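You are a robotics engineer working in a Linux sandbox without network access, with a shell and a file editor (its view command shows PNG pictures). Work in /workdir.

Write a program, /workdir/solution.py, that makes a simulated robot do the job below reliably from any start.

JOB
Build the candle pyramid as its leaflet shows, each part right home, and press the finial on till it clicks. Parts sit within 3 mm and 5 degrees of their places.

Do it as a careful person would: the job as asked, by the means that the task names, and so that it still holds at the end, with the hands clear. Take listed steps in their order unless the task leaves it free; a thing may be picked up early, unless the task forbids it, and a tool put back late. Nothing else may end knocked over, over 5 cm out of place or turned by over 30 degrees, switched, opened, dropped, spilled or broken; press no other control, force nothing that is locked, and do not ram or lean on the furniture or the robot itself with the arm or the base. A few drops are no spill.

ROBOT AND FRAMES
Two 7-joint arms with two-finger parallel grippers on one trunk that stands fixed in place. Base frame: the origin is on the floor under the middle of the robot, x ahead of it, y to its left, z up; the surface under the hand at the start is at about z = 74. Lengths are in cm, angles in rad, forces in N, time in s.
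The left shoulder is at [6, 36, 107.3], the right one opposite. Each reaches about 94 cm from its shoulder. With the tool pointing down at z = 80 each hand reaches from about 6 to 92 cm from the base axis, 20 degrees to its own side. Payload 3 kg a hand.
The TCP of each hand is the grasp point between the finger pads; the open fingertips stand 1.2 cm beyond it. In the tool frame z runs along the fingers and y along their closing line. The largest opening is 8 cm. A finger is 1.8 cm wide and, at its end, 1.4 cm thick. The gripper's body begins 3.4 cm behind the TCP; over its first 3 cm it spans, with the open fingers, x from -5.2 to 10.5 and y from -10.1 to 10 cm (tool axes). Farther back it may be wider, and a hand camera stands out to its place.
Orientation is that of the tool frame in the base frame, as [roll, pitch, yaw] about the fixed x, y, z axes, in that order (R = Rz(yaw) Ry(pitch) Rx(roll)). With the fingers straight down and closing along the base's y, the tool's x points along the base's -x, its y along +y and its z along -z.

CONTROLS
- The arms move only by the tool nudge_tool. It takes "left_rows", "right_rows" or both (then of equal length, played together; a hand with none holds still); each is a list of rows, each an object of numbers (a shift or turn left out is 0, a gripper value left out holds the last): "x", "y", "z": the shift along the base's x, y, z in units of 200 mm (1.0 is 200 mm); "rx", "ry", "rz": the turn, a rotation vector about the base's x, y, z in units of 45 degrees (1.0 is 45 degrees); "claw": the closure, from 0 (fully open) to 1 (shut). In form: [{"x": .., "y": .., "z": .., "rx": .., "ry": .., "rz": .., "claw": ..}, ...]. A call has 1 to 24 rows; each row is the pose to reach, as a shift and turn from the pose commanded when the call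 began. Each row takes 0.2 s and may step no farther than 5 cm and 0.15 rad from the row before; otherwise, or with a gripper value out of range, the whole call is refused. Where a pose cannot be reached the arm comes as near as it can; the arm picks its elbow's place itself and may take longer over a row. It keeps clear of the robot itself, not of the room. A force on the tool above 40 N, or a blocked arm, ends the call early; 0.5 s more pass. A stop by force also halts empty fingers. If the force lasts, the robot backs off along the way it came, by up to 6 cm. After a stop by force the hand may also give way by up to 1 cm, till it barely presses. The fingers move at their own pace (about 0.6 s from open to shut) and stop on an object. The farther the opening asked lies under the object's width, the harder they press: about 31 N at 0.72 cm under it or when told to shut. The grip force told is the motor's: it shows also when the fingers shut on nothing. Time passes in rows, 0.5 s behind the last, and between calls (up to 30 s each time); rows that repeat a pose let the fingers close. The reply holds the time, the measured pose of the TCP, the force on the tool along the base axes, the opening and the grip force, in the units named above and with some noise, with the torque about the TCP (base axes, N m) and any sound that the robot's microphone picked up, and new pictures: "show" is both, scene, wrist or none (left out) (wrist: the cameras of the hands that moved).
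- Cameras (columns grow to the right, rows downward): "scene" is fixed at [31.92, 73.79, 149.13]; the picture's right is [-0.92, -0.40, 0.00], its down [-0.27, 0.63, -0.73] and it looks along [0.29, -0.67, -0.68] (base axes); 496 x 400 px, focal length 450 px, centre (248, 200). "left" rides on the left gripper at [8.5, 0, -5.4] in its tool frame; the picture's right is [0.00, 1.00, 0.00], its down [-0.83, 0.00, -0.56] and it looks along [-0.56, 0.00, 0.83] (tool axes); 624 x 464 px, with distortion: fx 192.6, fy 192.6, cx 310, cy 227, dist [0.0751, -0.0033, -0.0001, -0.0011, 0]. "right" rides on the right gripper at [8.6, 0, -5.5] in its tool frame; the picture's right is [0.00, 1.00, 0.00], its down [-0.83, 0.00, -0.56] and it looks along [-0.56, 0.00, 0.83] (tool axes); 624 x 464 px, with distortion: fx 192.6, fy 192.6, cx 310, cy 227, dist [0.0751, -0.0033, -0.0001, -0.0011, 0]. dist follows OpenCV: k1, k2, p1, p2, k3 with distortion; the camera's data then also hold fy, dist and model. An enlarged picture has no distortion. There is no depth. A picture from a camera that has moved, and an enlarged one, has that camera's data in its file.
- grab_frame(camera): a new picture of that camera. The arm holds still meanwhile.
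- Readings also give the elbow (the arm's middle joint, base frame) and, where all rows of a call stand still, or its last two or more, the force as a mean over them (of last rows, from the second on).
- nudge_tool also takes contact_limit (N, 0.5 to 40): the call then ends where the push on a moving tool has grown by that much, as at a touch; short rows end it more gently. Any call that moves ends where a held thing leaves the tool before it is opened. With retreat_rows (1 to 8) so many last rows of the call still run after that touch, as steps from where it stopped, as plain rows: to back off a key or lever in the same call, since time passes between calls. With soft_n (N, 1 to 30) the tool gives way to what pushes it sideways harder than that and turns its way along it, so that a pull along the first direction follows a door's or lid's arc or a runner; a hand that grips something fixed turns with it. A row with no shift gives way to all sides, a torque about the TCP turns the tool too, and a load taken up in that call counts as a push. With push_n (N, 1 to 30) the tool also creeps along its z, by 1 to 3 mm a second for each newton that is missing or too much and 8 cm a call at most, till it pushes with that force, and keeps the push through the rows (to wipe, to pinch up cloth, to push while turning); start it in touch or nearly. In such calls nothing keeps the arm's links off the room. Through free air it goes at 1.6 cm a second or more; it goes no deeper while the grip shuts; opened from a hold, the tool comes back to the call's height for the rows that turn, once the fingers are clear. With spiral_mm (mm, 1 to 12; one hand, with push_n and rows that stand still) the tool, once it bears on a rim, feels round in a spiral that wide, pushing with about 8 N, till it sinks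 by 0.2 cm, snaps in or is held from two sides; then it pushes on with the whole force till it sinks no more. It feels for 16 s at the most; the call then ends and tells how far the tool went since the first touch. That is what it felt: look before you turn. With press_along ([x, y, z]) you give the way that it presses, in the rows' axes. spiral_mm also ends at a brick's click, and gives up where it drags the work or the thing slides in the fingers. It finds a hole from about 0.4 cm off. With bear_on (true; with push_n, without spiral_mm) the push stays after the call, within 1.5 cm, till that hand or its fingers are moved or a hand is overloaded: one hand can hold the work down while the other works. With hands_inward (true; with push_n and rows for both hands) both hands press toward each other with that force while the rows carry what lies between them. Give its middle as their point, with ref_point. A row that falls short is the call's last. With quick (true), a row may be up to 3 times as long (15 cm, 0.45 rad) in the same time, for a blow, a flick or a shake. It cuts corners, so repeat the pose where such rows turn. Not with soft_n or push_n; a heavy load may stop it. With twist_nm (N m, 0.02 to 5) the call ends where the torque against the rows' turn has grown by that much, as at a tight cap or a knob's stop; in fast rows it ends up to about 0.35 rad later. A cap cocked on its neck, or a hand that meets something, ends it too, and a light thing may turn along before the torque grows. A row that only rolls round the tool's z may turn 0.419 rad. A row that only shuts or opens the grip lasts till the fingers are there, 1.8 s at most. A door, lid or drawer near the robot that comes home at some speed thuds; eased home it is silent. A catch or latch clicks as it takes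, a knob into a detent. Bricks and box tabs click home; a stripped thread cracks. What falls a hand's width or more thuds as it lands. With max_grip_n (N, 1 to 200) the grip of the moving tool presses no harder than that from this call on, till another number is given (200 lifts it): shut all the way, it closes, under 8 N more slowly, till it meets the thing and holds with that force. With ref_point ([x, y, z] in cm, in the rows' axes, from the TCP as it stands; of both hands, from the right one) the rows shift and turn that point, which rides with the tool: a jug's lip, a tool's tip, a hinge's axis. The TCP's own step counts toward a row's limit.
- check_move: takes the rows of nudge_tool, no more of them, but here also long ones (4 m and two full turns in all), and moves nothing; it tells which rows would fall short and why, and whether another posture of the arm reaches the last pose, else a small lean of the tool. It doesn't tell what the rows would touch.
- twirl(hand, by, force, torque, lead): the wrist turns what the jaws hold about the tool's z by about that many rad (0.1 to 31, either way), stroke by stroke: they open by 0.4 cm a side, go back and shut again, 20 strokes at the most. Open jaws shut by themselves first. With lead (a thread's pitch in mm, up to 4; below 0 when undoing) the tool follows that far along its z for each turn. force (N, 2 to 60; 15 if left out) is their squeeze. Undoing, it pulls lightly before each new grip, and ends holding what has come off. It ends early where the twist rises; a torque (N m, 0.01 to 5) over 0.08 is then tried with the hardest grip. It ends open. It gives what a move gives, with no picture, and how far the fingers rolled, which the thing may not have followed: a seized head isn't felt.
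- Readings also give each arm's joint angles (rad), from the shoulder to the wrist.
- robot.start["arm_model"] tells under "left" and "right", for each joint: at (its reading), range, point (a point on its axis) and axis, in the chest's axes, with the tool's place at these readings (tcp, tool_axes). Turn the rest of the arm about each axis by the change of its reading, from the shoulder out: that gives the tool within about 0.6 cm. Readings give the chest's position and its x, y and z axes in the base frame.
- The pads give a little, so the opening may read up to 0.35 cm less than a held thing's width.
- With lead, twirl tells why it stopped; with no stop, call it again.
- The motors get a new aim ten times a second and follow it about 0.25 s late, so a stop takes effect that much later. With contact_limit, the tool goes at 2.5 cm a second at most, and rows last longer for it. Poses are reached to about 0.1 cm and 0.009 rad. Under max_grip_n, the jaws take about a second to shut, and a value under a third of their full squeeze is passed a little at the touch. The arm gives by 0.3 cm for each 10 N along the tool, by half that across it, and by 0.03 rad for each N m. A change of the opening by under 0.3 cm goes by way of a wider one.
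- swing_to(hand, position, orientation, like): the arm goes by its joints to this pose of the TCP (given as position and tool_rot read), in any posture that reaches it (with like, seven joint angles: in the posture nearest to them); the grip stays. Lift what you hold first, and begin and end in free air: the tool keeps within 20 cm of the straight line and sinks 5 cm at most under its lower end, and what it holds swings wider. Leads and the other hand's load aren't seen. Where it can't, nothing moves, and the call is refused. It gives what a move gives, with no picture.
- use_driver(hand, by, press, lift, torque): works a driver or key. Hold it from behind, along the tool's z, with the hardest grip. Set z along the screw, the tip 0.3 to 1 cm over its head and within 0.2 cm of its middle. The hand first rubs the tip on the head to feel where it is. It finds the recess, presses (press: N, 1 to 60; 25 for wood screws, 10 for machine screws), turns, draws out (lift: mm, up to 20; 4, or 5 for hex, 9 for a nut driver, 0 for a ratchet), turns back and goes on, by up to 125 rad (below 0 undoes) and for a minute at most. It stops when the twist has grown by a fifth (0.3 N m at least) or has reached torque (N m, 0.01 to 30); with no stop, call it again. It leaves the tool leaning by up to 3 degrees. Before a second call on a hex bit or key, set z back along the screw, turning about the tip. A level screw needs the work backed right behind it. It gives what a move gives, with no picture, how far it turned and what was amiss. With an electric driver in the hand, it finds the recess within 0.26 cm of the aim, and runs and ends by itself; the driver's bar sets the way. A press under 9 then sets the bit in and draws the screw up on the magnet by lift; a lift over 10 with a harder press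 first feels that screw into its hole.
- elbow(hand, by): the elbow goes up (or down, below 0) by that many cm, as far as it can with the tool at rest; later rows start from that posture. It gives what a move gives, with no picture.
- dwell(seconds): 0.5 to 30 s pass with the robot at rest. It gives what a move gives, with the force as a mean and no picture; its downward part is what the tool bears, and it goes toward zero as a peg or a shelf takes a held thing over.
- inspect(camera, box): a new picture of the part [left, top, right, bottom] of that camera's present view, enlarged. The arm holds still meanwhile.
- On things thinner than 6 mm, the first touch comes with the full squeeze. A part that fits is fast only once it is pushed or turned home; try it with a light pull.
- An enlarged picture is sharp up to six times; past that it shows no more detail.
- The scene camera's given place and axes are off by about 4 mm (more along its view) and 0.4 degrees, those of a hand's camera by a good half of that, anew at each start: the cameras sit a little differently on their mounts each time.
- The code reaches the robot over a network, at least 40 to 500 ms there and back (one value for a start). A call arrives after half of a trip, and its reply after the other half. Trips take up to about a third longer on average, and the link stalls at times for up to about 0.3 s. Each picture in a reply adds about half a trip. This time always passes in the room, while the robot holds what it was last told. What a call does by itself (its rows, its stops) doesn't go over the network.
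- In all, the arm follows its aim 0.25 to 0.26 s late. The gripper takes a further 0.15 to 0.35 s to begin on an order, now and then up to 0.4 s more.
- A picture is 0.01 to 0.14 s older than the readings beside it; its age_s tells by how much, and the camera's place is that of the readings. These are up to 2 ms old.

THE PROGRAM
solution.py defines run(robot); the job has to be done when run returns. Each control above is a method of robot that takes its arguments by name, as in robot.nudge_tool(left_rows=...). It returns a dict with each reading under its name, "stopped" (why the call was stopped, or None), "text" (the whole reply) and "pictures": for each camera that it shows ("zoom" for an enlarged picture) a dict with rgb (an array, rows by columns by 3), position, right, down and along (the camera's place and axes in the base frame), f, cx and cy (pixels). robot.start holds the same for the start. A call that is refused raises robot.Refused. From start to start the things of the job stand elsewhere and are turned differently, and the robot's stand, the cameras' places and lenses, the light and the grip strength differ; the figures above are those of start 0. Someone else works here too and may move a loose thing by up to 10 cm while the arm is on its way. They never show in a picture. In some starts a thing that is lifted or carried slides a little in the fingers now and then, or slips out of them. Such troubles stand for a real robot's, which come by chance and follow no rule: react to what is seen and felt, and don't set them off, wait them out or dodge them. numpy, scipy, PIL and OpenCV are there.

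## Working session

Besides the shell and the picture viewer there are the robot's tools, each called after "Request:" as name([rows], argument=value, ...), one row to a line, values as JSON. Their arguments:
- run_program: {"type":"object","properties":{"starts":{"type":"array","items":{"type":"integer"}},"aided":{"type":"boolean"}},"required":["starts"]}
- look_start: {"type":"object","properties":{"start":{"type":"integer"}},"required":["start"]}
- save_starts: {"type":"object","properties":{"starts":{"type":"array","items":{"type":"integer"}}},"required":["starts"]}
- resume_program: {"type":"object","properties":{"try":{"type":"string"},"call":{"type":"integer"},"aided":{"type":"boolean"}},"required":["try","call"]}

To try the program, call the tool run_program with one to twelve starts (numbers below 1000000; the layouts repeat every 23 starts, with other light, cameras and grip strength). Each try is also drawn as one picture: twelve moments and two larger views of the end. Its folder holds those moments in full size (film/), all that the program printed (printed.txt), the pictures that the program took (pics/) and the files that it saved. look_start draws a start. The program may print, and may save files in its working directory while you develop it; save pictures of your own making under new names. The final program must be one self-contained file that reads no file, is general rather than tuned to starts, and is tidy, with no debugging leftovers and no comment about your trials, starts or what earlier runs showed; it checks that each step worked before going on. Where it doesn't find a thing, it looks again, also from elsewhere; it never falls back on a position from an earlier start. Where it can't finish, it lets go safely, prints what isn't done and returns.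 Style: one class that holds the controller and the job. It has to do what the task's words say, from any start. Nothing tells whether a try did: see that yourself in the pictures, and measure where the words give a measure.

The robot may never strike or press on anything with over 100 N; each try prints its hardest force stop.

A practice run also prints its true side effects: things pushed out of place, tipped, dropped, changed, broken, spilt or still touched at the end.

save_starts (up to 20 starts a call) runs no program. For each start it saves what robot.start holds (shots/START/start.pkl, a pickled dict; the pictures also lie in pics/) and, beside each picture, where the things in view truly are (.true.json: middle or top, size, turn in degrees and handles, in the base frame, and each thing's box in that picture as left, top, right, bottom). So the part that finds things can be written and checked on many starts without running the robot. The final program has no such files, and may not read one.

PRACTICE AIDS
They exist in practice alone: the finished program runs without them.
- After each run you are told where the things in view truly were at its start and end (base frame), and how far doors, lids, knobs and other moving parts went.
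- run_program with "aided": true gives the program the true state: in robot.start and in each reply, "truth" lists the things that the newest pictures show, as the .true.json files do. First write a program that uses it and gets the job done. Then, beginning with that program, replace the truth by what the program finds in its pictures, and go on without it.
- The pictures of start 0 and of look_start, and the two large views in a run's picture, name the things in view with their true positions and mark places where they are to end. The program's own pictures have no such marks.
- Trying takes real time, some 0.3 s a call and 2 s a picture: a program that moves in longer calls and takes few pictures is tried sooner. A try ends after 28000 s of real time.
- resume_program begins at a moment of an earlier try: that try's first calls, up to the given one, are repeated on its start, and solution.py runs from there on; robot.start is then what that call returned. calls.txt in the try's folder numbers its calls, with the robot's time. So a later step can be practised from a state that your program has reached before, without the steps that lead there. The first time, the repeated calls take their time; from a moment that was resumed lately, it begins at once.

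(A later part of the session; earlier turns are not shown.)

```bash
cd /workdir; cat src/80_builder.py
```

```text
# ---------------------------------------------------------------- the controller and the job
# How far a fit may shift (cm) and turn (rad) a thing.
FLAT, LOOSE = (1, 1, .05, .003, .003, .1), (.5, .5, .2, .1, .1, .2)
SEATED, HELD = (.2, .2, .05, .015, .015, .06), (.3, .1, .3, .03, .15, .03)
FOUND, SURE = 0.3, 0.55     # the score of a fit that counts, and of one that needs no second search
HIDDEN = 0.5                # the share of one full view below which a thing counts as hidden
EASY, HANDY = 11, 6         # the cost of a move, and of taking a part, that needs no alternative
REGRIP, AWKWARD = 6, 7      # the cost of laying a part down on the way, and of a grip that does not suit its lie
TURNING = 2.5               # the cost of turning the turntable
DRAW = 3.8                  # how far (cm) the vanes' tray may be drawn nearer
MOST_MOVES, MOST_SETBACKS, MOST_TURNS = 120, 14, 2
TOUCH = 5                   # the force (N) that ends a careful move
SQUEEZE = 0.55              # by how much (cm) the opening asked of the jaws lies under a held part's width


class Builder:
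    """Moves the arms, keeps track of the things on the table and builds the pyramid."""

    def __init__(self, robot):
        self.robot = robot
        self.arms = [make_arm(name, robot.start) for name in ('left', 'right')]
        self.things, self.surveys, self.moves, self.turns = [], 0, 0, 0
        self.calibrated = self.drawn = self.clicked = False
        self.ground, self.table = TABLE_HEIGHT, np.ones(MAP_SHAPE, bool)
        self.clutter = np.full(MAP_SHAPE, TABLE_HEIGHT + 20, np.float32)
        self.read(robot.start)

    # ------------------------------------------------------------ what is known
    def other(self, arm):
        return self.arms[arm is self.arms[0]]

    def all_of(self, *kinds):
        return [thing for thing in self.things if any(thing.kind is kind for kind in kinds)]

    def loose(self, *kinds):
        return [thing for thing in self.all_of(*kinds) if thing.seat is None]

    def riders(self, carrier):
        return [thing for thing in self.things if thing.kind.carrier is carrier.kind and thing.seat is not None]

    def carrier(self, kind):
        return self.all_of(kind.carrier)[0]

    def holder(self, thing):
        return next((arm for arm in self.arms if arm.load is thing), None)

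    def centre(self):
        return self.all_of(BASE)[0].place[:3, 3]

    def bodies(self, *without):
        return [(thing.kind.shape, thing.place) for thing in self.things if not any(thing is w for w in without)]

    def heights(self, *without):
        """The height map of all that isn't held."""
        return np.maximum(self.clutter, height_map(self.bodies(*without, *[a.load for a in self.arms]), self.ground))

    def room(self, *without):
        return make_room(self.heights(*without))

    # ------------------------------------------------------------ moving
    def read(self, reply):
        for sound in re.findall('snap|click|pop', reply.get('text', '').partition('heard:')[2]):
            self.clicked = sound != 'pop'
        for arm in self.arms:
            arm.reading = tool_pose(arm.name, reply)
            arm.tool = shifted(arm.reading, arm.bias + arm.shift)
            arm.joints, arm.opening = np.array(reply[f'{arm.name}_joint angles']), reply[f'{arm.name}_width']
            arm.slack = reply[f'{arm.name}_gripper_force'] < 3 or arm.opening < 0.3
            if arm.load:
                arm.load.place = arm.tool @ inverse(arm.grip.tool)
        return reply

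    def command(self, arm, steps, opening=None, **options):
        """One call with rows of a shift (cm) and a turn (rad) each; notices when a held part comes loose."""
        claw = {} if opening is None else {'claw': 1 - opening / FULL_OPENING}
        steps = steps / np.repeat([20, np.pi / 4], 3)
        rows = [dict(zip(('x', 'y', 'z', 'rx', 'ry', 'rz'), step), **claw) for step in steps.tolist()]
        reply = self.read(self.robot.nudge_tool(**{f'{arm.name}_rows': rows}, **options))
        for hand in self.arms:
            if hand.load and (hand.slack or 'left the tool' in str(reply['stopped'])):
                self.secure(hand)
        return reply

    def secure(self, arm):
        """Shuts the jaws further on a part that has come loose in them, if it is still there."""
        thing, arm.load = arm.load, None
        self.stay(arm, 2, max(arm.opening - SQUEEZE, 0))
        if arm.slack:
            self.forget(thing)
            raise RuntimeError(f'the {thing.kind.name} slipped out of the fingers')
        arm.load = thing

    def stay(self, arm, rows, opening=None, **options):
        return self.command(arm, np.zeros((rows, 6)), opening, **options)

    def nudge(self, arm, poses, opening=None, **options):
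        """Leads the tool through the poses in one call. The arm lands a little off at random, so only half of
        its last small miss is made up for."""
        steps = np.c_[poses[:, :3, 3] - arm.tool[:3, 3] + arm.play, turn_of(poses @ inverse(arm.tool))]
        reply = self.command(arm, steps, opening, **options)
        miss = arm.tool[:3, 3] - poses[-1, :3, 3]
        arm.play = 0.5 * miss * (length(miss) < 0.2 and not reply['stopped'])
        return reply

    def follow(self, arm, poses, opening=None, **options):
        """Leads the tool through any number of poses; tells whether a touch that was asked for ended the move."""
        skip = 1
        while len(poses):
            poses = np.concatenate([paced(np.array([arm.tool, poses[0]]), 4.5), poses[1:]])
            rows = poses[:24]
            if self.nudge(arm, rows, opening, **options)['stopped']:
                if 'contact_limit' in options:
                    return True
                raise RuntimeError(f'the {arm.name} arm was stopped on its way')
            misses = length(rows[:, :3, 3] - arm.tool[:3, 3]) + 10 * turn_between(rows, arm.tool)
            if misses[-1] < 2.5:
                poses = poses[24:]
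            elif skip > 4:
                raise RuntimeError(f'the {arm.name} arm fell short of its aim')
            else:
                poses, skip = poses[min(misses.argmin() + 1 + skip, len(poses) - 1):], 2 * skip
        return False

    def move(self, arm, target, pace, opening=None, **options):
        return self.follow(arm, paced(np.array([arm.tool, target]), pace), opening, **options)

    def feel(self, arm, target, pace=0.5):
        """Moves the tool towards the target till it touches something; tells how far (cm) it stays short."""
        self.move(arm, target, pace, contact_limit=TOUCH)
        return length(arm.tool[:3, 3] - target[:3, 3])

    def balls(self, arm):
        return all_balls(arm, arm.tool[None], arm.joints[None])

    def travel(self, arm, target, opening=None, ask_way=True):
        """Takes the tool over the things to the target, or to as near above it as leaves room all round."""
        room, other = self.room(), self.other(arm)
        points = np.vstack([finger_skin(max(arm.opening, opening or 0)), BODY_SKIN])
        if arm.load:
            points = np.vstack([points, moved(inverse(arm.grip.tool), skin(arm.load.kind.shape, 0.8))])
        ways = []
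        for path in routes(arm, target, points, room, low=bool(arm.load)):
            joints, strain = solve_arm(arm, path)
            balls = all_balls(arm, path, joints)
            gaps = ball_gaps(balls, self.balls(other))
            blocked = gaps.min() < min(1.5, gaps[0] - 0.5)
            cost = length(np.diff(path[:, :3, 3], axis=0)).sum() / 15 + np.minimum(strain, 30).mean() + 4 * blocked
            cost += np.sum(headroom(room.arm[1], balls[:, len(HAND_BALLS):]) < 0)
            cost += np.sum(headroom(room.travel, spread_over(path, points)) < -1)
            if arm.load:
                spots = path[:, :3, 3]
                cost += np.mean(spots[:, 2]) / 3 + 8 * np.mean(~height_at(self.table, spots))
                cost += 8 * np.mean(length((spots - self.centre())[:, :2]) < 13)
            ways.append(Record(cost=cost, path=path, blocked=blocked))
        way = min(ways, key=cost_of)
        if way.blocked and ask_way:
            self.park(other)
            return self.travel(arm, target, opening, False)
        self.follow(arm, paced(np.concatenate([[arm.tool], way.path]), 2.6 if arm.load else 3.5), opening)
        self.straighten(arm, headroom(room.travel, moved(arm.tool, points)))

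    def straighten(self, arm, clearance):
        """Brings the arm back to the posture that its moves are planned for, if it has strayed from it."""
        (joints,), (strain,) = solve_arm(arm, arm.reading[None])
        stray = np.abs(joints - arm.joints)[:3].max()
        if strain < np.inf and stray > 0.3:
            if clearance > 4 + 6 * stray and not arm.load:
                self.read(self.robot.swing_to(
                    hand=arm.name, position=arm.reading[:3, 3].tolist(), like=joints.tolist(),
                    orientation=Rotation.from_matrix(arm.reading[:3, :3]).as_euler('xyz').tolist()))
            else:
                self.read(self.robot.elbow(hand=arm.name, by=30))

    def park(self, arm):
        self.travel(arm, pointing((46, 42 * arm.side, self.ground + 32)), ask_way=False)

    # ------------------------------------------------------------ looking
    def snap(self, arm, point, radius):
        """An enlarged picture of the ball round the point from the arm's camera."""
        lens = arm.lens
        local = moved(inverse(arm.tool @ lens.mount), point)
        depth = max(local[2], 1)
        rays = np.clip(local[:2] / depth + np.outer([-1, 1], lens.size / lens.size[1] * radius / depth), -1.6, 1.6)
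        squares = np.square(rays.mean(0)).sum()
        corners = lens.centre + lens.f * rays * (1 + lens.dist[0] * squares + lens.dist[1] * squares ** 2)
        half = np.maximum(np.ptp(corners, axis=0), lens.size / 6) / 2
        box = np.clip(corners.mean(0), 20, lens.size - 20) + np.outer([-1, 1], half)
        reply = self.robot.inspect(camera=arm.name, box=np.clip(box, 0, lens.size).astype(int).ravel().tolist())
        picture = reply['pictures']['zoom']
        view = Record(arm=arm, reading=arm.reading, given=camera_pose(picture), f=picture['f'],
                      centre=np.array([picture['cx'], picture['cy']]), codes=None, ridges=None, surface=None,
                      image=cv2.GaussianBlur(np.uint8(picture['rgb']), (0, 0), 0.8),
                      hands=[body for a in self.arms for body in hand_bodies(a.tool, a.opening)])
        view.place = shifted(view.given @ arm.correction, arm.shift)
        mark_known([view], [])
        return view

    def snap_both(self, point, radius):
        return [self.snap(arm, point, radius) for arm in self.arms]

    def sound(self, point):
        """A picture from above the point that also holds, from a second one beside it, the heights that it shows."""
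        arm = self.arms[bool(point[1] < 0)]
        self.travel(arm, pointing((*point[:2], self.ground + 26)))
        view = self.snap(arm, point, 16)
        self.move(arm, shifted(arm.tool, (0, -5 * arm.side, 0)), 2.5)
        view.surface = surface_heights(view, self.snap(arm, point, 16), self.ground)
        return view

    def overview(self):
        """Pictures of the whole table from above; each survey takes them from other places."""
        views, swerve = [], (0, -0.9, 0.9)[self.surveys % 3]
        self.surveys += 1
        for arm in self.arms:
            for x, y in (54, 16), (80, 14), (78, 42), (54, 46):
                spot = np.array([x + 3 * swerve, y * arm.side - 4 * swerve, self.ground])
                self.travel(arm, pointing(spot + 33 * UP, swerve * arm.side), None if arm.load else FULL_OPENING)
                views.append(self.snap(arm, spot + 3 * UP, 22))
        return views

    def side_views(self, height, radius):
        """Pictures from four sides of the ball at that height over the base."""
        point = self.centre() + height * UP
        views, eyes = [], [point + UP]
        for arm in self.arms * 2:
            self.take_post(arm, point, eyes, self.balls(self.other(arm)))
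            views.append(self.snap(arm, point, radius))
            eyes.append(views[-1].place[:3, 3])
        return views

    def take_post(self, arm, point, eyes, keep_off, sights=np.zeros((0, 3)), bodies=()):
        """Brings the arm's camera to where it sees the point across the other eyes' lines of sight, with little
        of the sights hidden by the bodies, and stays clear of the balls; tells whether there is such a place."""
        room, points = self.room(), np.vstack([finger_skin(FULL_OPENING), BODY_SKIN])
        tools = np.concatenate([[arm.tool], viewpoints(point, (25, 34, 44), (20, 34, 50))])
        joints, costs = solve_arm(arm, tools)
        balls, cameras = all_balls(arm, tools, joints), tools @ arm.lens.mount
        gaps, lines = ball_gaps(balls, keep_off), point - cameras[:, :3, 3]
        rays = np.einsum('ni,nij->nj', unit(lines), cameras[:, :3, :3])
        costs += 4 * ((unit(lines) @ unit(point - np.array(eyes)).T) ** 4).sum(1) + length(lines) / 15
        costs += 3 * np.square(np.maximum(0, 1 - gaps / 14)) + 0.25 * np.abs(joints - arm.joints).max(1)
        costs[1:] += 0.7
        costs[(gaps < 3) | (rays[:, 2] < 0.72) | (rays[:, 1] > 0.1) | (rays[:, 1] < -0.55)
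              | (headroom(room.travel, spread_over(tools, points)) < 0)
              | (headroom(room.arm[1], balls[:, len(HAND_BALLS):]) < 0)] = np.inf
        best, least = None, np.inf
        for k in np.argsort(costs)[:40]:
            if costs[k] < least:
                cost = costs[k] + 5 * hidden(sights, cameras[k, :3, 3], bodies).sum() / max(len(sights), 1)
                best, least = (k, cost) if cost < least else (best, least)
        if best:
            self.travel(arm, tools[best], FULL_OPENING)
        return best is not None
```

```bash
cd /workdir; cat src/82_survey.py src/84_moves.py
```

```text
    # ------------------------------------------------------------ surveying the table
    def floor(self, without=None):
        """The height map of the low things on which others may rest."""
        low = [(t.kind.shape, t.place) for t in self.all_of(BASE, CANDLE_TRAY, VANE_TRAY, TURNTABLE) if t is not without]
        return cv2.erode(height_map(low, self.ground, self.ground + 3.3), disc(0.3))

    def free_fit(self, kind, start, views, others):
        """A fit of a thing that is neither held nor seated; all but the parts stand flat on the table."""
        spreads = LOOSE if kind.carrier else FLAT
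        if spreads is FLAT:
            start = pose((*start[:2, 3], self.ground), heading(start) * UP)
        return judged_fit(kind.shape, start, views, others, spreads, reach=0.4 + 0.03 * kind.shape.radius)

    def adopt(self, kind, starts, views):
        """Takes the starts that fit the views well as things of that kind, as many as are missing."""
        fits = [self.free_fit(kind, start, views, self.bodies()) for start in starts]
        for fit in sorted(fits, key=lambda f: -f.score):
            if fit.score > FOUND and self.missing(kind) and not coincides(kind.shape, fit.place, self.bodies()):
                self.things.append(Record(kind=kind, place=fit.place, seat=None, aside=False))

    def missing(self, kind):
        return kind.count - len(self.all_of(kind))

    def search(self, kind, views, area):
        """Looks for the missing things of a kind: in their rack first, then all over the area."""
        self.adopt(kind, self.slot_places(kind), views)
        if self.missing(kind):
            mark_known(views, self.bodies())
            count = self.missing(kind)
            if kind.material == FELT:
                starts = tray_guesses(kind, views, self.ground, self.table)
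            else:
                starts = guesses(kind, views, self.floor(), area, 9 + 3 * count)[:2 + 2 * count]
            self.adopt(kind, starts, views)

    def take_stock(self, views):
        """Finds the things that are missing in the views, and maps whatever else lies on the table."""
        for kind in VANE_TRAY, CANDLE_TRAY, LEAFLET, TURNTABLE:
            if self.missing(kind):
                self.search(kind, views, self.table)
        mark_known(views, self.bodies())
        unknown = np.uint8(clutter_map(views, self.ground, self.table) > self.ground + 0.3)
        heaps = cv2.morphologyEx(unknown, cv2.MORPH_OPEN, disc(4.5))
        area = cv2.dilate(np.uint8(self.table), np.ones((41, 41))) > heaps
        for kind in CANDLE, PILLAR, BAR, VANE, HUB, TREE, TOADSTOOL, ACORN, FINIAL:
            if self.missing(kind):
                self.search(kind, views, area)
        mark_known(views, self.bodies())
        self.clutter = clutter_map(views, self.ground, self.table)

    def first_look(self, views):
        """Finds the table and the base, and calibrates the cameras on the base: from afar, then from near."""
        for arm in self.arms:
            arm.tone = table_tone([view for view in views if view.arm is arm])
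        self.things, self.table = [], table_cells(views, self.ground)
        self.search(BASE, views, self.table)
        if self.missing(BASE):
            raise RuntimeError('the base is not in sight')
        base = self.things[0]
        base.place = calibrate(self.arms, views, base.place)
        self.take_stock(views)
        views += self.side_views(3, 11)
        base.place = calibrate(self.arms, views, base.place)
        self.ground, self.calibrated = base.place[2, 3], True
        for arm in self.arms:
            self.stay(arm, 1)

    def find_base(self, views):
        """Finds the base again, wherever it now stands with all that sits on it."""
        base = self.all_of(BASE)[0]
        if not self.refit(base, views):
            mark_known(views, [])
            fits = [self.free_fit(BASE, start, views, [])
                    for start in guesses(BASE, views, height_map([], self.ground), self.table, 12)[:4]]
            fit = max(fits, key=lambda f: f.score, default=None)
            if not fit or fit.score < FOUND / 2:
                raise RuntimeError('the base is not in sight')
            self.relocate(base, nearest_alike(BASE, fit.place, base.place))

    def review(self, things, views):
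        """Measures the things anew, forgets those that are gone and notes which parts sit home."""
        for thing in things:
            if not self.refit(thing, views):
                self.forget(thing)
            elif thing.kind.carrier:
                self.note_seat(thing, 1 if thing.seat is None else 2)

    def survey(self):
        """Looks the table over and brings all that is known up to date; where a part lies close to an unknown
        thing, it also takes that thing's heights."""
        views = self.overview()
        if not self.calibrated:
            self.first_look(views)
        self.find_base(views)
        if self.riders(self.all_of(BASE)[0]):
            views += self.side_views(9, 12)
        self.review([thing for thing in self.in_order()[1:] if not self.holder(thing)], views)
        self.take_stock(views)
        for thing in self.in_order():
            if thing.kind.carrier and thing.seat is None and not self.holder(thing):
                self.note_seat(thing)
        near, sounded = cv2.dilate(self.clutter, np.ones((81, 81))), []
        for point in [moved(thing.place, thing.kind.shape.middle) for thing in self.loose(*STEPS)]:
            if height_at(near, point) > self.ground + 4 and all(length(point - other) > 9 for other in sounded):
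                sounded.append(point)
                views.append(self.sound(point))
        if sounded:
            mark_known(views, self.bodies())
            self.clutter = clutter_map(views, self.ground, self.table)

    # ------------------------------------------------------------ keeping track
    def in_order(self):
        return [thing for kind in (BASE, CANDLE_TRAY, VANE_TRAY, LEAFLET, *STEPS) for thing in self.all_of(kind)]

    def forget(self, thing):
        self.things = [t for t in self.things if t is not thing]
        for rider in self.riders(thing):
            rider.seat = None

    def relocate(self, thing, place):
        """Notes a new pose of a thing and of all that sits on it."""
        for rider in self.riders(thing):
            self.relocate(rider, place @ inverse(thing.place) @ rider.place)
        thing.place = place
        arm = self.holder(thing)
        if arm:
            arm.grip = Record(tool=inverse(place) @ arm.tool, width=arm.grip.width, cost=0)

    def find_spin(self, thing, views):
        """Finds how far the turntable or the hub has spun, by its pegs or sockets and the parts on them, from
        the views that show them all; in doubt it has not spun."""
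        key = moved(thing.place, thing.kind.key.edges[:, 0])
        views = [view for view in views if in_picture(view, pixels_of(view, key)[0]).all()]
        riders = [rider for rider in self.riders(thing) if length(rider.kind.seats[0][:2, 3]) > 0]
        angles = np.linspace(-0.5, 0.5, 181) * (2 * np.pi if riders else thing.kind.period)
        turns = np.array([thing.place @ spin(angle) @ inverse(thing.place) for angle in angles])
        mark_known(views, [], [(arm.load.kind.shape, arm.load.place) for arm in self.arms if arm.load])
        scores = likeness(thing.kind.key, turns @ thing.place, views, 0.12) + 0.01
        scores += sum(likeness(rider.kind.shape, turns @ rider.place, views, 0.3) for rider in riders)
        best = np.argmax(scores * (1 + 0.2 * np.exp(-np.square(angles / 0.15))))
        for body in thing, *riders:
            body.place = turns[best] @ body.place

    def second_guesses(self, thing, views, lost):
        """Other likely poses of a thing: between the pads, near its last pose or, if lost, lying close by."""
        kind, arm = thing.kind, self.holder(thing)
        mark_known(views, self.bodies(thing))
        if arm:
            places = places_in_jaws(arm)
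            return places[distinct(kind, places, likeness(kind.shape, places, views, 0.25, 70), 3)]
        starts = polished(kind, np.array([thing.place] * 5), views, 1.2)[:2]
        if lost and kind.carrier:
            near = length(MAP_SPOTS - moved(thing.place, kind.mark)[:2]) < 6
            starts = guesses(kind, views, self.floor(thing), near, 8)[:2] + starts
        return [start for start in starts if not coincides(kind.shape, start, self.bodies(thing))]

    def refit(self, thing, views, about=None):
        """Measures a thing anew near its last pose; tells whether it is there, as a seated one is while hidden."""
        def fitted(start):
            if arm:
                return judged_fit(kind.shape, start, views, others, HELD, arm.tool)
            if thing.seat is not None:
                return judged_fit(kind.shape, start, views, others, SEATED, thing.place if about is None else about)
            return self.free_fit(kind, start, views, others)

        kind, arm = thing.kind, self.holder(thing)
        if thing.seat is not None and kind.key:
            self.find_spin(thing, views)
        others = self.bodies(thing)
        fit = fitted(places_in_jaws(arm)[0] if arm else thing.place)
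        if fit.score < (SURE if kind.carrier else FOUND) and thing.seat is None:
            for start in self.second_guesses(thing, views, fit.score < FOUND):
                second = fitted(start)
                fit = second if second.score > fit.score + 0.05 else fit
        if fit.score > (FOUND if thing.seat is None and not arm else FOUND / 2):
            self.relocate(thing, nearest_alike(kind, fit.place, thing.place))
            return True
        return thing.seat is not None and fit.shown < HIDDEN

    def must_refit(self, thing, views, about=None):
        if not self.refit(thing, views, about):
            raise RuntimeError(f'the {thing.kind.name} is not where it was expected')

    def note_seat(self, thing, leniency=1.0):
        """Notes whether a part sits right home, and on which seat."""
        kind, thing.seat = thing.kind, None
        if not any(carrier.kind is BASE or carrier.seat is not None for carrier in self.all_of(kind.carrier)):
            return
        if kind is FINIAL and not self.clicked:
            return
        for seat in self.free_seats(kind):
            homes = self.carrier(kind).place @ kind.seats[seat] @ kind.aspects[kind.aspect_costs <= ALIKE]
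            home = homes[turn_between(homes, thing.place).argmin()]
            turn = angle_between(home[:3, 2], thing.place[:3, 2]) if is_round(kind) else turn_between(home, thing.place)
            off = moved(thing.place - home, kind.shape.middle * is_round(kind))
            if length(off / (0.4, 0.4, 0.25)) < leniency and turn < 0.11 * leniency:
                thing.seat = seat
                if kind is not VANE:
                    self.relocate(thing, seated_pose(kind, home, thing.place))

    # ------------------------------------------------------------ choosing the next move
    def free_seats(self, kind):
        return [seat for seat in range(len(kind.seats)) if all(thing.seat != seat for thing in self.all_of(kind))]

    def seat_places(self, kind):
        return [self.carrier(kind).place @ kind.seats[seat] for seat in self.free_seats(kind)]

    def slot_places(self, kind):
        return [tray.place @ slot for tray in self.all_of(kind.tray) for slot in kind.slots]

    def stands_fast(self, thing):
        """Whether the part sits in a seat or a rack, where the jaws must not turn it."""
        return thing.seat is not None or any(length((slot - thing.place)[:3, 3]) < 0.6
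                                             for slot in self.slot_places(thing.kind))

    def takings(self, thing, heights):
        """The part's grips in batches, each with the cost, aspect and skew of taking it by arm and grip."""
        kind, holder, fast = thing.kind, self.holder(thing), self.stands_fast(thing)
        if holder:
            costs = np.where([[arm is holder] for arm in self.arms], 0, np.inf)
            yield Record(grips=[holder.grip], costs=costs, aspects=np.zeros((2, 1), int), skews=np.zeros((2, 1)))
            return
        own = height_map([(kind.shape, thing.place)], 0)
        if np.sum((own > 0) & (heights > own + 1)) > 40:
            return
        room = make_room(heights)
        ways = [Record(cost=0, room=room, most=ALIKE if fast else np.inf, skew=0.0)]
        if kind is VANE and not fast:
            around = make_room(np.maximum(heights, own))
            ways += [Record(cost=AWKWARD * np.sqrt(abs(skew)), room=around, most=np.inf, skew=skew)
                     for skew in free_skews(kind, thing.place, heights)]
        for first in range(0, len(grips_of(kind)), 8):
            grips = grips_of(kind)[first:first + 8]
            costs = np.full((2, len(grips)), np.inf)
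            aspects, skews = np.zeros(costs.shape, int), np.zeros(costs.shape)
            for way in ways:
                if costs.min() > way.cost + 2:
                    cost, aspect = (a[:, 0] for a in handling(self.arms, way.room, kind, [thing.place], grips, way.most, way.skew))
                    better = cost + way.cost < costs
                    costs[better], aspects[better], skews[better] = cost[better] + way.cost, aspect[better], way.skew
            yield Record(grips=grips, costs=costs + [grip.cost for grip in grips], aspects=aspects, skews=skews)

    def take_cost(self, thing, without=(), extra=()):
        """The cost of taking the part, were some things gone and some bodies added."""
        cost = np.inf
        for batch in self.takings(thing, np.maximum(self.heights(thing, *without), height_map(extra, self.ground))):
            cost = min(cost, batch.costs.min())
            if cost < max(HANDY, batch.grips[-1].cost):
                break
        return cost

    def best_move(self, thing, heights, places, onward=0.0, seats=None):
        """The cheapest arm and grip to take the part to one of the places, each with the cost that is still to
        come there; a held part keeps its grip."""
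        kind, room, best = thing.kind, make_room(heights), Record(cost=np.inf)
        for batch in self.takings(thing, heights) if len(places) else ():
            if batch.costs.min() < best.cost:
                puts, put = handling(self.arms, room, kind, places, batch.grips, 0 if seats else np.inf)
                costs = batch.costs[:, None] + puts + np.reshape(onward, (-1, 1))
                a, p, g = np.unravel_index(costs.argmin(), costs.shape)
                if costs[a, p, g] < best.cost:
                    best = Record(cost=costs[a, p, g], thing=thing, arm=self.arms[a], grip=batch.grips[g],
                                  aspect=kind.aspects[batch.aspects[a, g]], skew=batch.skews[a, g],
                                  rest=places[p], goal=places[p] @ kind.aspects[put[a, p, g]], seat=seats and seats[p])
            if batch.grips[-1].cost + 1.5 > best.cost:
                break
        return best

    def move_home(self, thing):
        kind, arm = thing.kind, self.holder(thing)
        places = [] if arm and is_wedged(arm) else self.seat_places(kind)
        return Record(**vars(self.best_move(thing, self.heights(thing), places, seats=self.free_seats(kind))), aside=False)

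    def move_aside(self, thing, due=False):
        """A move to an open spot; for a part that is due, to where another grip can take it home."""
        kind, heights = thing.kind, self.heights(thing)
        room, places = make_room(heights), resting_places(thing, heights, self.table, self.centre())
        if not places:
            return Record(cost=np.inf)
        grips = [grip for grip in grips_of(kind) if grip.cost < 3.5]
        regrips = handling(self.arms, room, kind, places, grips)[0] + [grip.cost for grip in grips]
        onward = np.array([[3 * abs(grip.tool[2, 0]) for grip in grips]])
        if due:
            onward = handling(self.arms, room, kind, self.seat_places(kind), grips, 0)[0].min(1)
        on_tip = np.array([kind is VANE and place[2, 0] < -0.7 for place in places])
        for _ in range(3):
            values = REGRIP + (regrips + onward[:, None]).min((0, 2))
            values[on_tip] = values[~on_tip].min() + 2 * AWKWARD
            onward = np.minimum(onward, (regrips + values[:, None]).min(1))
        return Record(**vars(self.best_move(thing, heights, places, values)), aside=not due)

    def move_on(self, things):
        """The cheapest move that brings one of the parts home or, if that is hard, to where it is gripped anew."""
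        best = Record(cost=np.inf)
        for plan, thing in itertools.product((self.move_home, lambda t: self.move_aside(t, due=True)), things):
            if best.cost > EASY and self.take_cost(thing) < best.cost:
                best = min(best, plan(thing), key=cost_of)
        return best

    def shoving(self, thing, grip, places, onward):
        """The cheapest arm and aspect to lead a thing through the places with that grip."""
        tools = places[::5, None] @ thing.kind.aspects @ grip.tool
        costs = onward + reach_costs(self.arms, self.room(thing), tools, thing.kind.opening).max(1)
        a, k = np.unravel_index(costs.argmin(), costs.shape)
        return Record(cost=costs[a, k], thing=thing, arm=self.arms[a], grip=grip, aspect=thing.kind.aspects[k],
                      skew=0.0, places=places)

    def turning(self, figures):
        """The turn of the turntable by its shaft that best helps one of the figures home."""
        thing, best = self.all_of(TURNTABLE)[0], Record(cost=np.inf)
        for angle in np.radians([45, -45, 90, -90, 135, -135]):
            places = np.array([thing.place @ spin(share * angle) for share in np.linspace(0, 1, 26)])
            self.relocate(thing, places[-1])
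            onward = self.move_on(figures).cost + TURNING + 0.2 * abs(angle)
            self.relocate(thing, places[0])
            best = min(best, self.shoving(thing, grips_of(TURNTABLE)[0], places, onward), key=cost_of)
        return best

    def drawing(self, things):
        """The move that draws the vanes' tray nearer by its rack, if one of the parts is on it; it is made once."""
        for tray in self.all_of(VANE_TRAY):
            if not self.drawn and any(lies_on(thing, tray) for thing in things):
                way = -DRAW * np.sign(tray.place[0, 0]) * tray.place[:3, 0]
                places = np.array([shifted(tray.place, share * way) for share in np.linspace(0, 1, 16)])
                return self.shoving(tray, RACK_GRIP, places, AWKWARD)
        return Record(cost=np.inf)

    def clearing(self, thing):
        """A move that takes away one of the parts that shut this one in."""
        if self.take_cost(thing) < np.inf:
            return Record(cost=np.inf)
        middle, number = moved(thing.place, thing.kind.shape.middle), thing.kind.number
        near = [t for t in self.all_of(*STEPS) if t is not thing and (t.seat is None or t.kind.number == number)]
        near = sorted(near, key=lambda t: length((moved(t.place, t.kind.shape.hull) - middle)[:, :2]).min())[:8]
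        for count in 1, 2, 3:
            for blockers in itertools.combinations(near[:9 - count], count):
                if self.take_cost(thing, blockers) < np.inf:
                    return min(map(self.move_aside, blockers), key=cost_of)
        return Record(cost=np.inf)

    def next_move(self, kinds):
        """The next move towards seating a part of those kinds; the parts nearest to the pyramid go first, and
        a part that the seated one would shut in is taken out of the way before."""
        def distance(thing):
            return length((moved(thing.place, thing.kind.mark) - self.centre())[:2])

        held = [arm.load for arm in self.arms if arm.load]
        things = held or sorted(self.loose(*kinds), key=distance)
        if not things:
            raise RuntimeError(f'no {kinds[0].name} is in sight')
        if held and (held[0].aside or held[0].kind.number != kinds[0].number):
            return self.move_aside(held[0])
        best = self.move_on(things)
        if held:
            return best
        if best.cost > HANDY and kinds[0].number == TREE.number and self.turns < MOST_TURNS:
            turning = self.turning(things)
            if turning.cost < best.cost:
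                return turning
        if best.cost == np.inf:
            return min(self.drawing(things), *map(self.clearing, things), key=cost_of)
        loose = self.loose(*STEPS)
        for thing in loose if best.seat is not None else ():
            if thing is not best.thing and not thing.aside and distance(thing) < 30:
                later = self.take_cost(thing, loose, [(best.thing.kind.shape, best.goal)])
                if later > HANDY and later > self.take_cost(thing, loose) + 2:
                    clearing = min(self.move_aside(thing), self.clearing(thing), key=cost_of)
                    if clearing.cost < np.inf:
                        return clearing
        return best
```

```bash
cd /workdir; cat src/86_job.py; cat dev/trace.py
```

```text
    # ------------------------------------------------------------ handling the parts
    def look_at(self, arm, thing, margin=1.0):
        return self.snap(arm, moved(thing.place, thing.kind.shape.middle), thing.kind.shape.radius + margin)

    def look_both(self, thing, margin=1.0):
        return [self.look_at(arm, thing, margin) for arm in self.arms]

    def close_on(self, move):
        """Comes down on the part and closes the jaws, level if it stands fast; tells whether it lay as planned."""
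        arm, thing, kind, fast = move.arm, move.thing, move.thing.kind, self.stands_fast(move.thing)

        def aim():
            tool = shifted(thing.place @ move.aspect @ move.grip.tool, turn=move.skew * UP)
            return shifted(tool, turn=fast * np.cross(tool[:3, 1], tool[:3, 1] * (1, 1, 0)))

        planned, opening = aim(), opening_for(kind, move.skew)
        self.travel(arm, raised(planned, 7), opening)
        for height, pace in (3, 0.5), (0, 0.3):
            self.must_refit(thing, [self.look_at(arm, thing)])
            if length((aim() - planned)[:3, 3]) > 0.45 or turn_between(aim(), planned) > 0.3:
                return False
            self.feel(arm, raised(aim(), arm.tool[2, 3] - aim()[2, 3]))
            if self.feel(arm, raised(aim(), height), pace) > 0.6:
                arm.failures.append(planned)
                raise RuntimeError(f'something is in the way of the {kind.name}')
        self.stay(arm, 2, move.grip.width - SQUEEZE)
        if not -0.4 < arm.opening - move.grip.width < 0.55:
            arm.failures.append(planned)
            self.stay(arm, 2, opening)
            raise RuntimeError(f'the fingers did not get a good hold of the {kind.name}')
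        return True

    def lifts_rack(self, thing, view, height):
        """Whether the view shows the part's rack raised by that height."""
        mark_known([view], [], [(thing.kind.shape, thing.place)])
        scores = [likeness(tray.kind.key, np.array([tray.place, raised(tray.place, height)]), [view], 0.4, 400)
                  for tray in self.all_of(thing.kind.tray)]
        return any(lifted > resting + 0.25 for resting, lifted in scores)

    def fetch(self, move):
        """Picks the part up, unless it proves to lie elsewhere than planned, and measures how it is held; one
        that binds in its rack is put back."""
        arm, thing, kind = move.arm, move.thing, move.thing.kind
        if not self.close_on(move):
            return
        start, fast = arm.tool, self.stands_fast(thing)
        miss = moved(inverse(thing.place @ move.aspect @ move.grip.tool), start[:3, 3]) * (1, 0, 1)
        hold = (move.aspect @ move.grip.tool if kind.key else move.grip.tool) @ pose(miss)
        arm.load, arm.grip = thing, Record(tool=hold, width=move.grip.width, cost=0)
        thing.seat, thing.aside, self.turns = None, move.aside, 0
        self.move(arm, raised(start, 3.5), 0.7)
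        view = self.look_at(arm, thing)
        if fast and self.lifts_rack(thing, view, 3.5):
            arm.failures.append(start)
            self.feel(arm, start)
            self.let_go(arm, thing.place)
            raise RuntimeError(f'the {kind.name} binds in its rack')
        self.must_refit(thing, [view])

    def shove(self, move):
        """Leads the turntable or a tray through the move's places without lifting it."""
        arm, thing = move.arm, move.thing
        if self.close_on(move):
            motions = move.places @ inverse(move.places[0])
            self.drawn |= thing.kind is VANE_TRAY
            self.turns += 1
            self.follow(arm, motions @ arm.tool)
            for other in [part for part in self.loose(*STEPS) if lies_on(part, thing)] + [thing]:
                self.relocate(other, motions[-1] @ other.place)
            self.stay(arm, 2, thing.kind.opening)
            self.feel(arm, raised(arm.tool, 6))
            self.must_refit(thing, [self.look_at(arm, thing)])

    def clings(self, arm, thing):
        """Whether the part has gone along with one of the opened fingers."""
        gap = arm.tool[:3, 1] * (arm.opening - arm.grip.width) / 2
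        places = np.array([shifted(thing.place, side * gap) for side in (0, 1, -1)])
        scores = likeness(thing.kind.shape, places, [self.look_at(arm, thing)], 0.15, 200)
        return scores[1:].max() > 1.15 * scores[0]

    def let_go(self, arm, place):
        """Leaves the part at the place and rises; if it clings to a finger, it is first gripped and let go anew."""
        thing, arm.load = arm.load, None
        thing.place = place
        self.stay(arm, 2, thing.kind.opening)
        for _ in range(3):
            if not self.clings(arm, thing):
                break
            self.stay(arm, 2, arm.grip.width - SQUEEZE)
            self.stay(arm, 2, thing.kind.opening)
        self.feel(arm, raised(arm.tool, 5))

    def bring(self, arm, place, pace=0.5, play=0.02):
        """Moves the held part towards the place till it touches; turns it only if it is off by more than the play."""
        if turn_between(place, arm.load.place) < play:
            place = shifted(arm.load.place, (place - arm.load.place)[:3, 3])
        return self.feel(arm, place @ arm.grip.tool, pace)

    def lay_down(self, move):
        arm, thing = move.arm, move.thing
        self.travel(arm, raised(move.goal @ arm.grip.tool, 3))
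        self.must_refit(thing, [self.look_at(arm, thing)])
        if turn_between(move.goal, thing.place) > 0.25:
            return
        if self.bring(arm, raised(move.goal, 1.5)) > 0.5:
            raise RuntimeError(f'something is in the way of the {thing.kind.name}')
        self.bring(arm, raised(move.goal, -1), 0.2)
        self.let_go(arm, move.rest if thing.kind is VANE else thing.place)
        self.must_refit(thing, [self.look_at(arm, thing, 2)])

    def watch(self, arm, goal):
        """Brings the other hand's camera to where it sees the held part go into its seat."""
        kind, tool = arm.load.kind, goal @ arm.grip.tool
        tools = np.array([arm.tool, raised(tool, kind.depth + 5), tool])
        hover = raised(goal, kind.depth + 0.5)
        sights = np.vstack([moved(place, polar(1.3, np.arange(6) * np.pi / 3, 0.3)) for place in (goal, hover)])
        bodies = self.bodies(arm.load) + hand_bodies(hover @ arm.grip.tool, arm.opening)
        self.take_post(self.other(arm), hover[:3, 3], [(tool @ arm.lens.mount)[:3, 3]],
                       all_balls(arm, tools, solve_arm(arm, tools)[0]), sights, bodies)

    def height_over(self, arm, goal):
        return moved(inverse(goal), arm.load.place[:3, 3])[2]

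    def seat_views(self, kind, goal):
        """Pictures from both hands of a seat and of a part over it, wide enough to show how its carrier has spun."""
        carrier = self.carrier(kind)
        if carrier.kind is TURNTABLE and kind is not HUB:
            return self.snap_both(moved(carrier.place, 3 * UP), 7)
        return self.snap_both(moved(goal, (kind.depth + 0.5) * UP), min(kind.shape.radius, 5) + 1)

    def insert(self, arm, seat):
        """Measures the held part and its seat together and lowers the part in, again and again till it goes in;
        tells whether the seat has stayed under the part."""
        thing, kind = arm.load, arm.load.kind
        carrier, entered = self.carrier(kind), min(kind.depth - 0.45, 0.8)

        def goal(height=0.0):
            return seated_pose(kind, carrier.place @ seat, thing.place) @ pose(height * UP)

        for attempt in range(8):
            if self.bring(arm, goal(kind.depth + 0.6)) > 1:
                break
            views = self.seat_views(kind, goal())
            self.must_refit(carrier, views, goal())
            self.must_refit(thing, views)
            if length((goal(kind.depth + 0.6) - thing.place)[:3, 3]) > 1.2:
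                self.feel(arm, raised(arm.tool, 3))
                return False
            self.bring(arm, goal(kind.depth + 0.35))
            self.bring(arm, goal(-0.3), 0.14, np.inf)
            if attempt > 3 and self.height_over(arm, goal()) > entered:
                self.stay(arm, 4, push_n=8, spiral_mm=2, press_along=(-goal()[:3, 2]).tolist())
                self.bring(arm, goal(-0.3), 0.14, np.inf)
            if self.height_over(arm, goal()) < entered or kind is FINIAL and self.clicked:
                return True
            self.feel(arm, raised(arm.tool, kind.depth + 0.4 - self.height_over(arm, goal())))
        arm.failures.append(goal() @ arm.grip.tool)
        raise RuntimeError(f'the {kind.name} would not go in')

    def press(self, arm, goal):
        """Presses the part home, harder and harder: the finial till it clicks, another till it is down."""
        finial = arm.load.kind is FINIAL
        for force in (8, 14, 22) if finial else (8,):
            if not (self.clicked if finial else self.height_over(arm, goal) < 0.2):
                self.move(arm, shifted(arm.tool, -(0.4 + force / 15) * goal[:3, 2]), 0.14, contact_limit=force)

    def seat(self, move):
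        """Carries the held part to its seat, sets it in, and looks whether it sits right home."""
        arm, thing, kind = move.arm, move.thing, move.thing.kind
        carrier = self.carrier(kind)
        seat = inverse(carrier.place) @ move.goal
        self.travel(arm, raised(move.goal @ arm.grip.tool, kind.depth + 3.5))
        self.watch(arm, move.goal)
        self.must_refit(thing, self.look_both(thing))
        self.must_refit(carrier, self.look_both(carrier, 1 if carrier.kind is not HUB else 6))
        goal = seated_pose(kind, carrier.place @ seat, thing.place)
        if length((goal - move.goal)[:3, 3]) > 1 or turn_between(goal, thing.place) > 0.25:
            return
        self.bring(arm, raised(goal, thing.place[2, 3] - goal[2, 3]))
        self.clicked &= kind is not FINIAL
        if not self.insert(arm, seat):
            return
        self.press(arm, carrier.place @ seat)
        self.let_go(arm, thing.place)
        views = self.snap_both(moved(goal, kind.shape.middle), max(kind.shape.radius + 2, 8 * bool(carrier.kind.key)))
        thing.seat = move.seat
        self.must_refit(carrier, views, goal)
        self.relocate(thing, seated_pose(kind, carrier.place @ seat, thing.place))
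        if kind.key:
            self.find_spin(thing, views)
        thing.seat = None
        self.must_refit(thing, views)
        self.note_seat(thing)
        if thing.seat is None:
            self.review([carrier, thing], views + self.side_views(goal[2, 3] - self.ground + 1, 9))

    # ------------------------------------------------------------ the job
    def due(self):
        """The kinds of part that aren't all home, in the leaflet's order."""
        return [kind for kind in STEPS if self.free_seats(kind)]

    def choose(self):
        """The next move; where there is none, the map of the unknown things, which errs high, is pared down."""
        due = self.due()
        for _ in range(4):
            move = self.next_move([kind for kind in due if kind.number == due[0].number])
            if move.cost < np.inf:
                return move
            self.clutter = np.maximum(cv2.erode(self.clutter, disc(0.5)) - 1, np.float32(self.ground))
        raise RuntimeError(f'no grip brings the {due[0].name} home')

    def advance(self):
        move = self.choose()
        if hasattr(move, 'places'):
            self.shove(move)
        elif not move.arm.load:
            self.fetch(move)
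        elif move.seat is None:
            self.lay_down(move)
        else:
            self.seat(move)

    def free_hands(self):
        """Lifts the hands off what they may touch, and lays down what they hold."""
        for arm in self.arms:
            if arm.tool[2, 3] < self.ground + 24:
                self.feel(arm, within_reach(arm, raised(arm.tool, 4)[None])[0])
        for arm in self.arms:
            move = self.move_aside(arm.load) if arm.load else None
            if move and move.cost < np.inf:
                self.lay_down(move)

    def withdraw(self, arm):
        """Takes the hand clear; what it still holds, it first sets down under its parking place."""
        self.park(arm)
        if arm.load:
            self.feel(arm, raised(arm.tool, self.ground - arm.tool[2, 3]))
            self.let_go(arm, arm.load.place)
            self.park(arm)

    def attempt(self, action):
        """Carries out the action; tells whether that went without a setback."""
        try:
            action()
        except (RuntimeError, self.robot.Refused) as trouble:
            print(f'Setback: {trouble}')
            return False
        return True

    def work(self):
        """Looks the table over, from elsewhere too if parts are missing, and goes through the steps that are left."""
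        self.survey()
        if self.surveys == 1 and any(self.missing(kind) for kind in STEPS):
            self.survey()
        while self.due() and self.moves < MOST_MOVES:
            self.moves += 1
            self.advance()
            if not self.due():
                self.review([thing for thing in self.in_order() if thing.seat is not None], self.side_views(9, 12))

    def build(self):
        """Does the job; after a setback it frees its hands and carries on from what it then finds."""
        for _ in range(MOST_SETBACKS):
            if self.attempt(self.work):
                break
            self.attempt(self.free_hands)
        self.finish()

    def finish(self):
        """Lays down what is still held, takes the hands clear and says what is left undone."""
        self.attempt(self.free_hands)
        for arm in self.arms:
            self.attempt(lambda: self.withdraw(arm))
        undone = ', '.join(kind.name for kind in self.due())
        print(f'Not done: {undone}.' if undone else 'The pyramid is built.')


def run(robot):
    Builder(robot).build()


import pickle, time, traceback, warnings
warnings.filterwarnings('ignore',message='Gimbal')
LIMIT=2100
def _show(T): return '(%.2f %.2f %.2f | %.1f %.1f %.1f)'%(*T[:3,3],*np.degrees(Rotation.from_matrix(T[:3,:3]).as_euler('xyz')))
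_judged=judged_fit; _FITS=[]
def judged_fit(*a,**k):
    f=_judged(*a,**k); _FITS.append(f); return f
class Traced(Builder):
    def __init__(s,robot):
        s.f=open('log.txt','w'); s.d=open('fits.pkl','wb'); s.t=0; s.n=0; s.calls=0; s.fits=0; s.brief=[]; s.quiet=False; super().__init__(robot)
    def log(s,*a): print('%6.1f c%d'%(s.t,s.calls),*a,file=s.f,flush=True)
    def read(s,r):
        s.t=r['t']; s.calls+=r is not s.robot.start; return super().read(r)
    def attempt(s,action):
        if s.t>LIMIT: raise SystemError('time')
        def logged():
            try: action()
            except Exception as e:
                s.log('SETBACK',repr(e)[:200]); s.stuck=getattr(s,'stuck',[])+[sum(t.seat is not None for t in s.things)]
                if len(s.stuck)>3 and s.stuck[-1]<=s.stuck[-4]: raise SystemError('stuck')
                raise
        return super().attempt(logged)
    def advance(s):
        if s.t>LIMIT: raise SystemError('time')
        super().advance()
    def straighten(s,arm,c):
        old=arm.joints; n=s.calls; super().straighten(arm,c)
        if s.calls>n: s.log('   straighten',arm.name,'%.1f'%c,np.round(old,1),np.round(arm.joints,1))
    def clings(s,arm,thing):
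        r=super().clings(arm,thing)
        if r: s.log('  CLINGS',thing.kind.name)
        return r
    def sound(s,p): s.log('  sound',np.round(p)); return super().sound(p)
    def find_spin(s,thing,views):
        old=thing.place; super().find_spin(thing,views); s.log('  spin',thing.kind.name,'%.1f'%np.degrees(wrapped(heading(thing.place)-heading(old))))
    def secure(s,a): s.log('  SECURE',a.load.kind.name,a.opening); super().secure(a); s.log('  SECURE held',a.opening)
    def command(s,arm,steps,opening=None,**o):
        rob=s.robot; s.last=None
        class Spy:
            def nudge_tool(_,**k): s.last=rob.nudge_tool(**k); return s.last
            def __getattr__(_,n): return getattr(rob,n)
        s.robot=Spy()
        try: return super().command(arm,steps,opening,**o)
        finally:
            s.robot=rob; r=s.last
            if r:
                extra=[l[:200] for l in r['text'].split('\n') if l.strip() and not l.startswith(('left_','right_','chest','t:','left joints','right joints','stops so far'))]
                extra=['TOUCH'+l[14:18] if 'as much as was asked' in l else l for l in extra]
                if extra or (o and set(o)!={'contact_limit'}) or (opening and len(steps)==2 and not steps.any()): s.log('   cmd',arm.name[0],len(steps),o,_show(arm.tool),'F',r[arm.name+'_force'],'w',arm.opening,r[arm.name+'_gripper_force'],*extra)
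    def snap(s,*a):
        v=super().snap(*a); v.index=s.n; s.n+=1; s.calls+=1; return v
    def state(s): return dict(things=[(t.kind.name,t.place,t.seat) for t in s.things],ground=s.ground,arms=[dict(tool=a.tool,opening=a.opening,joints=a.joints,tone=a.tone,correction=a.correction,shift=a.shift,bias=a.bias,load=[k for k,t in enumerate(s.things) if t is a.load],grip=a.grip and (a.grip.tool,a.grip.width)) for a in s.arms])
    def dump(s,what,views,**k):
        pickle.dump(dict(what=what,t=s.t,**s.state(),views=[dict(index=v.index,arm=v.arm.name,place=v.place,given=v.given,reading=v.reading,f=v.f,centre=v.centre,hands=[(0 if h is FINGER else 1 if h is PALM else 2,p) for h,p in v.hands]) for v in views],**k),s.d); s.d.flush(); s.fits+=1
    def refit(s,thing,views,about=None):
        s.dump('refit',views,thing=[k for k,t in enumerate(s.things) if t is thing][0],about=about); old=thing.place; _FITS.clear(); ok=super().refit(thing,views,about)
        s.log('  fit#%d'%(s.fits-1),thing.kind.name,'held' if s.holder(thing) else 'loose' if thing.seat is None else 'seated','OK' if ok else 'FAILED',['%.2f/%.2f'%(f.score,f.quality) for f in _FITS],np.round(_FITS[0].qualities,2),'sh %.1f'%_FITS[0].shown,'d',np.round(thing.place[:3,3]-old[:3,3],2),np.round(np.degrees(turn_of(thing.place@inverse(old))),1),_show(thing.place))
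        return ok
    def take_stock(s,views):
        s.dump('stock',views); super().take_stock(views); s.log('stock#%d'%(s.fits-1),'missing',[k.name for k in (BASE,VANE_TRAY,CANDLE_TRAY,LEAFLET,*STEPS) if s.missing(k)])
    def survey(s):
        s.log('SURVEY'); super().survey()
        for t in s.things: s.log('    ',t.kind.name,t.seat,_show(t.place))
        for a in s.arms: s.log('    cal',_show(a.correction),np.round(a.shift,2),np.round(a.bias,2))
        pickle.dump(dict(things=[(t.kind.name,t.place) for t in s.things],seats=[t.seat for t in s.things],clutter=s.clutter,table=s.table),open('lay%d.pkl'%s.surveys,'wb'))
    def act(s,name,m):
        s.log(name.upper(),m.thing.kind.name,m.arm.name,'cost %.1f'%m.cost,'seat',m.seat,'aside' if m.aside else '','grip',_show(m.grip.tool),'skew %.2f'%m.skew,'asp',_show(m.aspect)[16:],'goal',_show(m.goal),'cpu %.0f'%time.process_time())
        try: getattr(Builder,name)(s,m)
        except Exception as e: s.log('TROUBLE',repr(e)); raise
    def shove(s,m): s.log('TURN',m.thing.kind.name,m.arm.name,'%.0f cost %.1f'%(np.degrees(turn_of(m.places[-1]@inverse(m.places[0]))[2]),m.cost)); super().shove(m)
    def review(s,*a): s.log('REVIEW'); super().review(*a)
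    def fetch(s,m): s.act('fetch',m)
    def seat(s,m): s.act('seat',m)
    def lay_down(s,m): s.act('lay_down',m)
    def note_seat(s,thing,*a):
        old=thing.place; was=thing.seat; super().note_seat(thing,*a)
        if was is None and thing.seat is None and length((old[:3,3]-s.centre())[:2])>12: return
        if not a or thing.seat is None and was is not None: s.log('  NOTE',thing.kind.name,thing.seat,'off',np.round(old[:3,3]-thing.place[:3,3],2),'%.1f deg'%np.degrees(turn_between(old,thing.place)))
    def bring(s,arm,place,*a):
        r=super().bring(arm,place,*a)
        s.log('   bring',a,'rest',np.round((arm.load.place-place)[:3,3],2),'%.1f deg'%np.degrees(turn_between(arm.load.place,place))); return r
    def take_post(s,arm,point,*a):
        ok=super().take_post(arm,point,*a); s.log('   post',arm.name,ok,np.round((arm.tool@arm.lens.mount)[:3,3]-point),np.round(arm.joints,1)); return ok
    def travel(s,arm,target,*a,**k):
        super().travel(arm,target,*a,**k); s.log('   travel',arm.name,_show(arm.tool),np.round(arm.joints,1),'planned',np.round(solve_arm(arm,arm.tool[None])[0][0],1))
def run(robot):
    b=Traced(robot)
    try: b.build()
    except SystemError as e: print('CUT',e)
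    except Exception: print(traceback.format_exc()[-400:]); b.log(traceback.format_exc())
    print('t %.0f cpu %.0f'%(b.t,time.process_time()))
```

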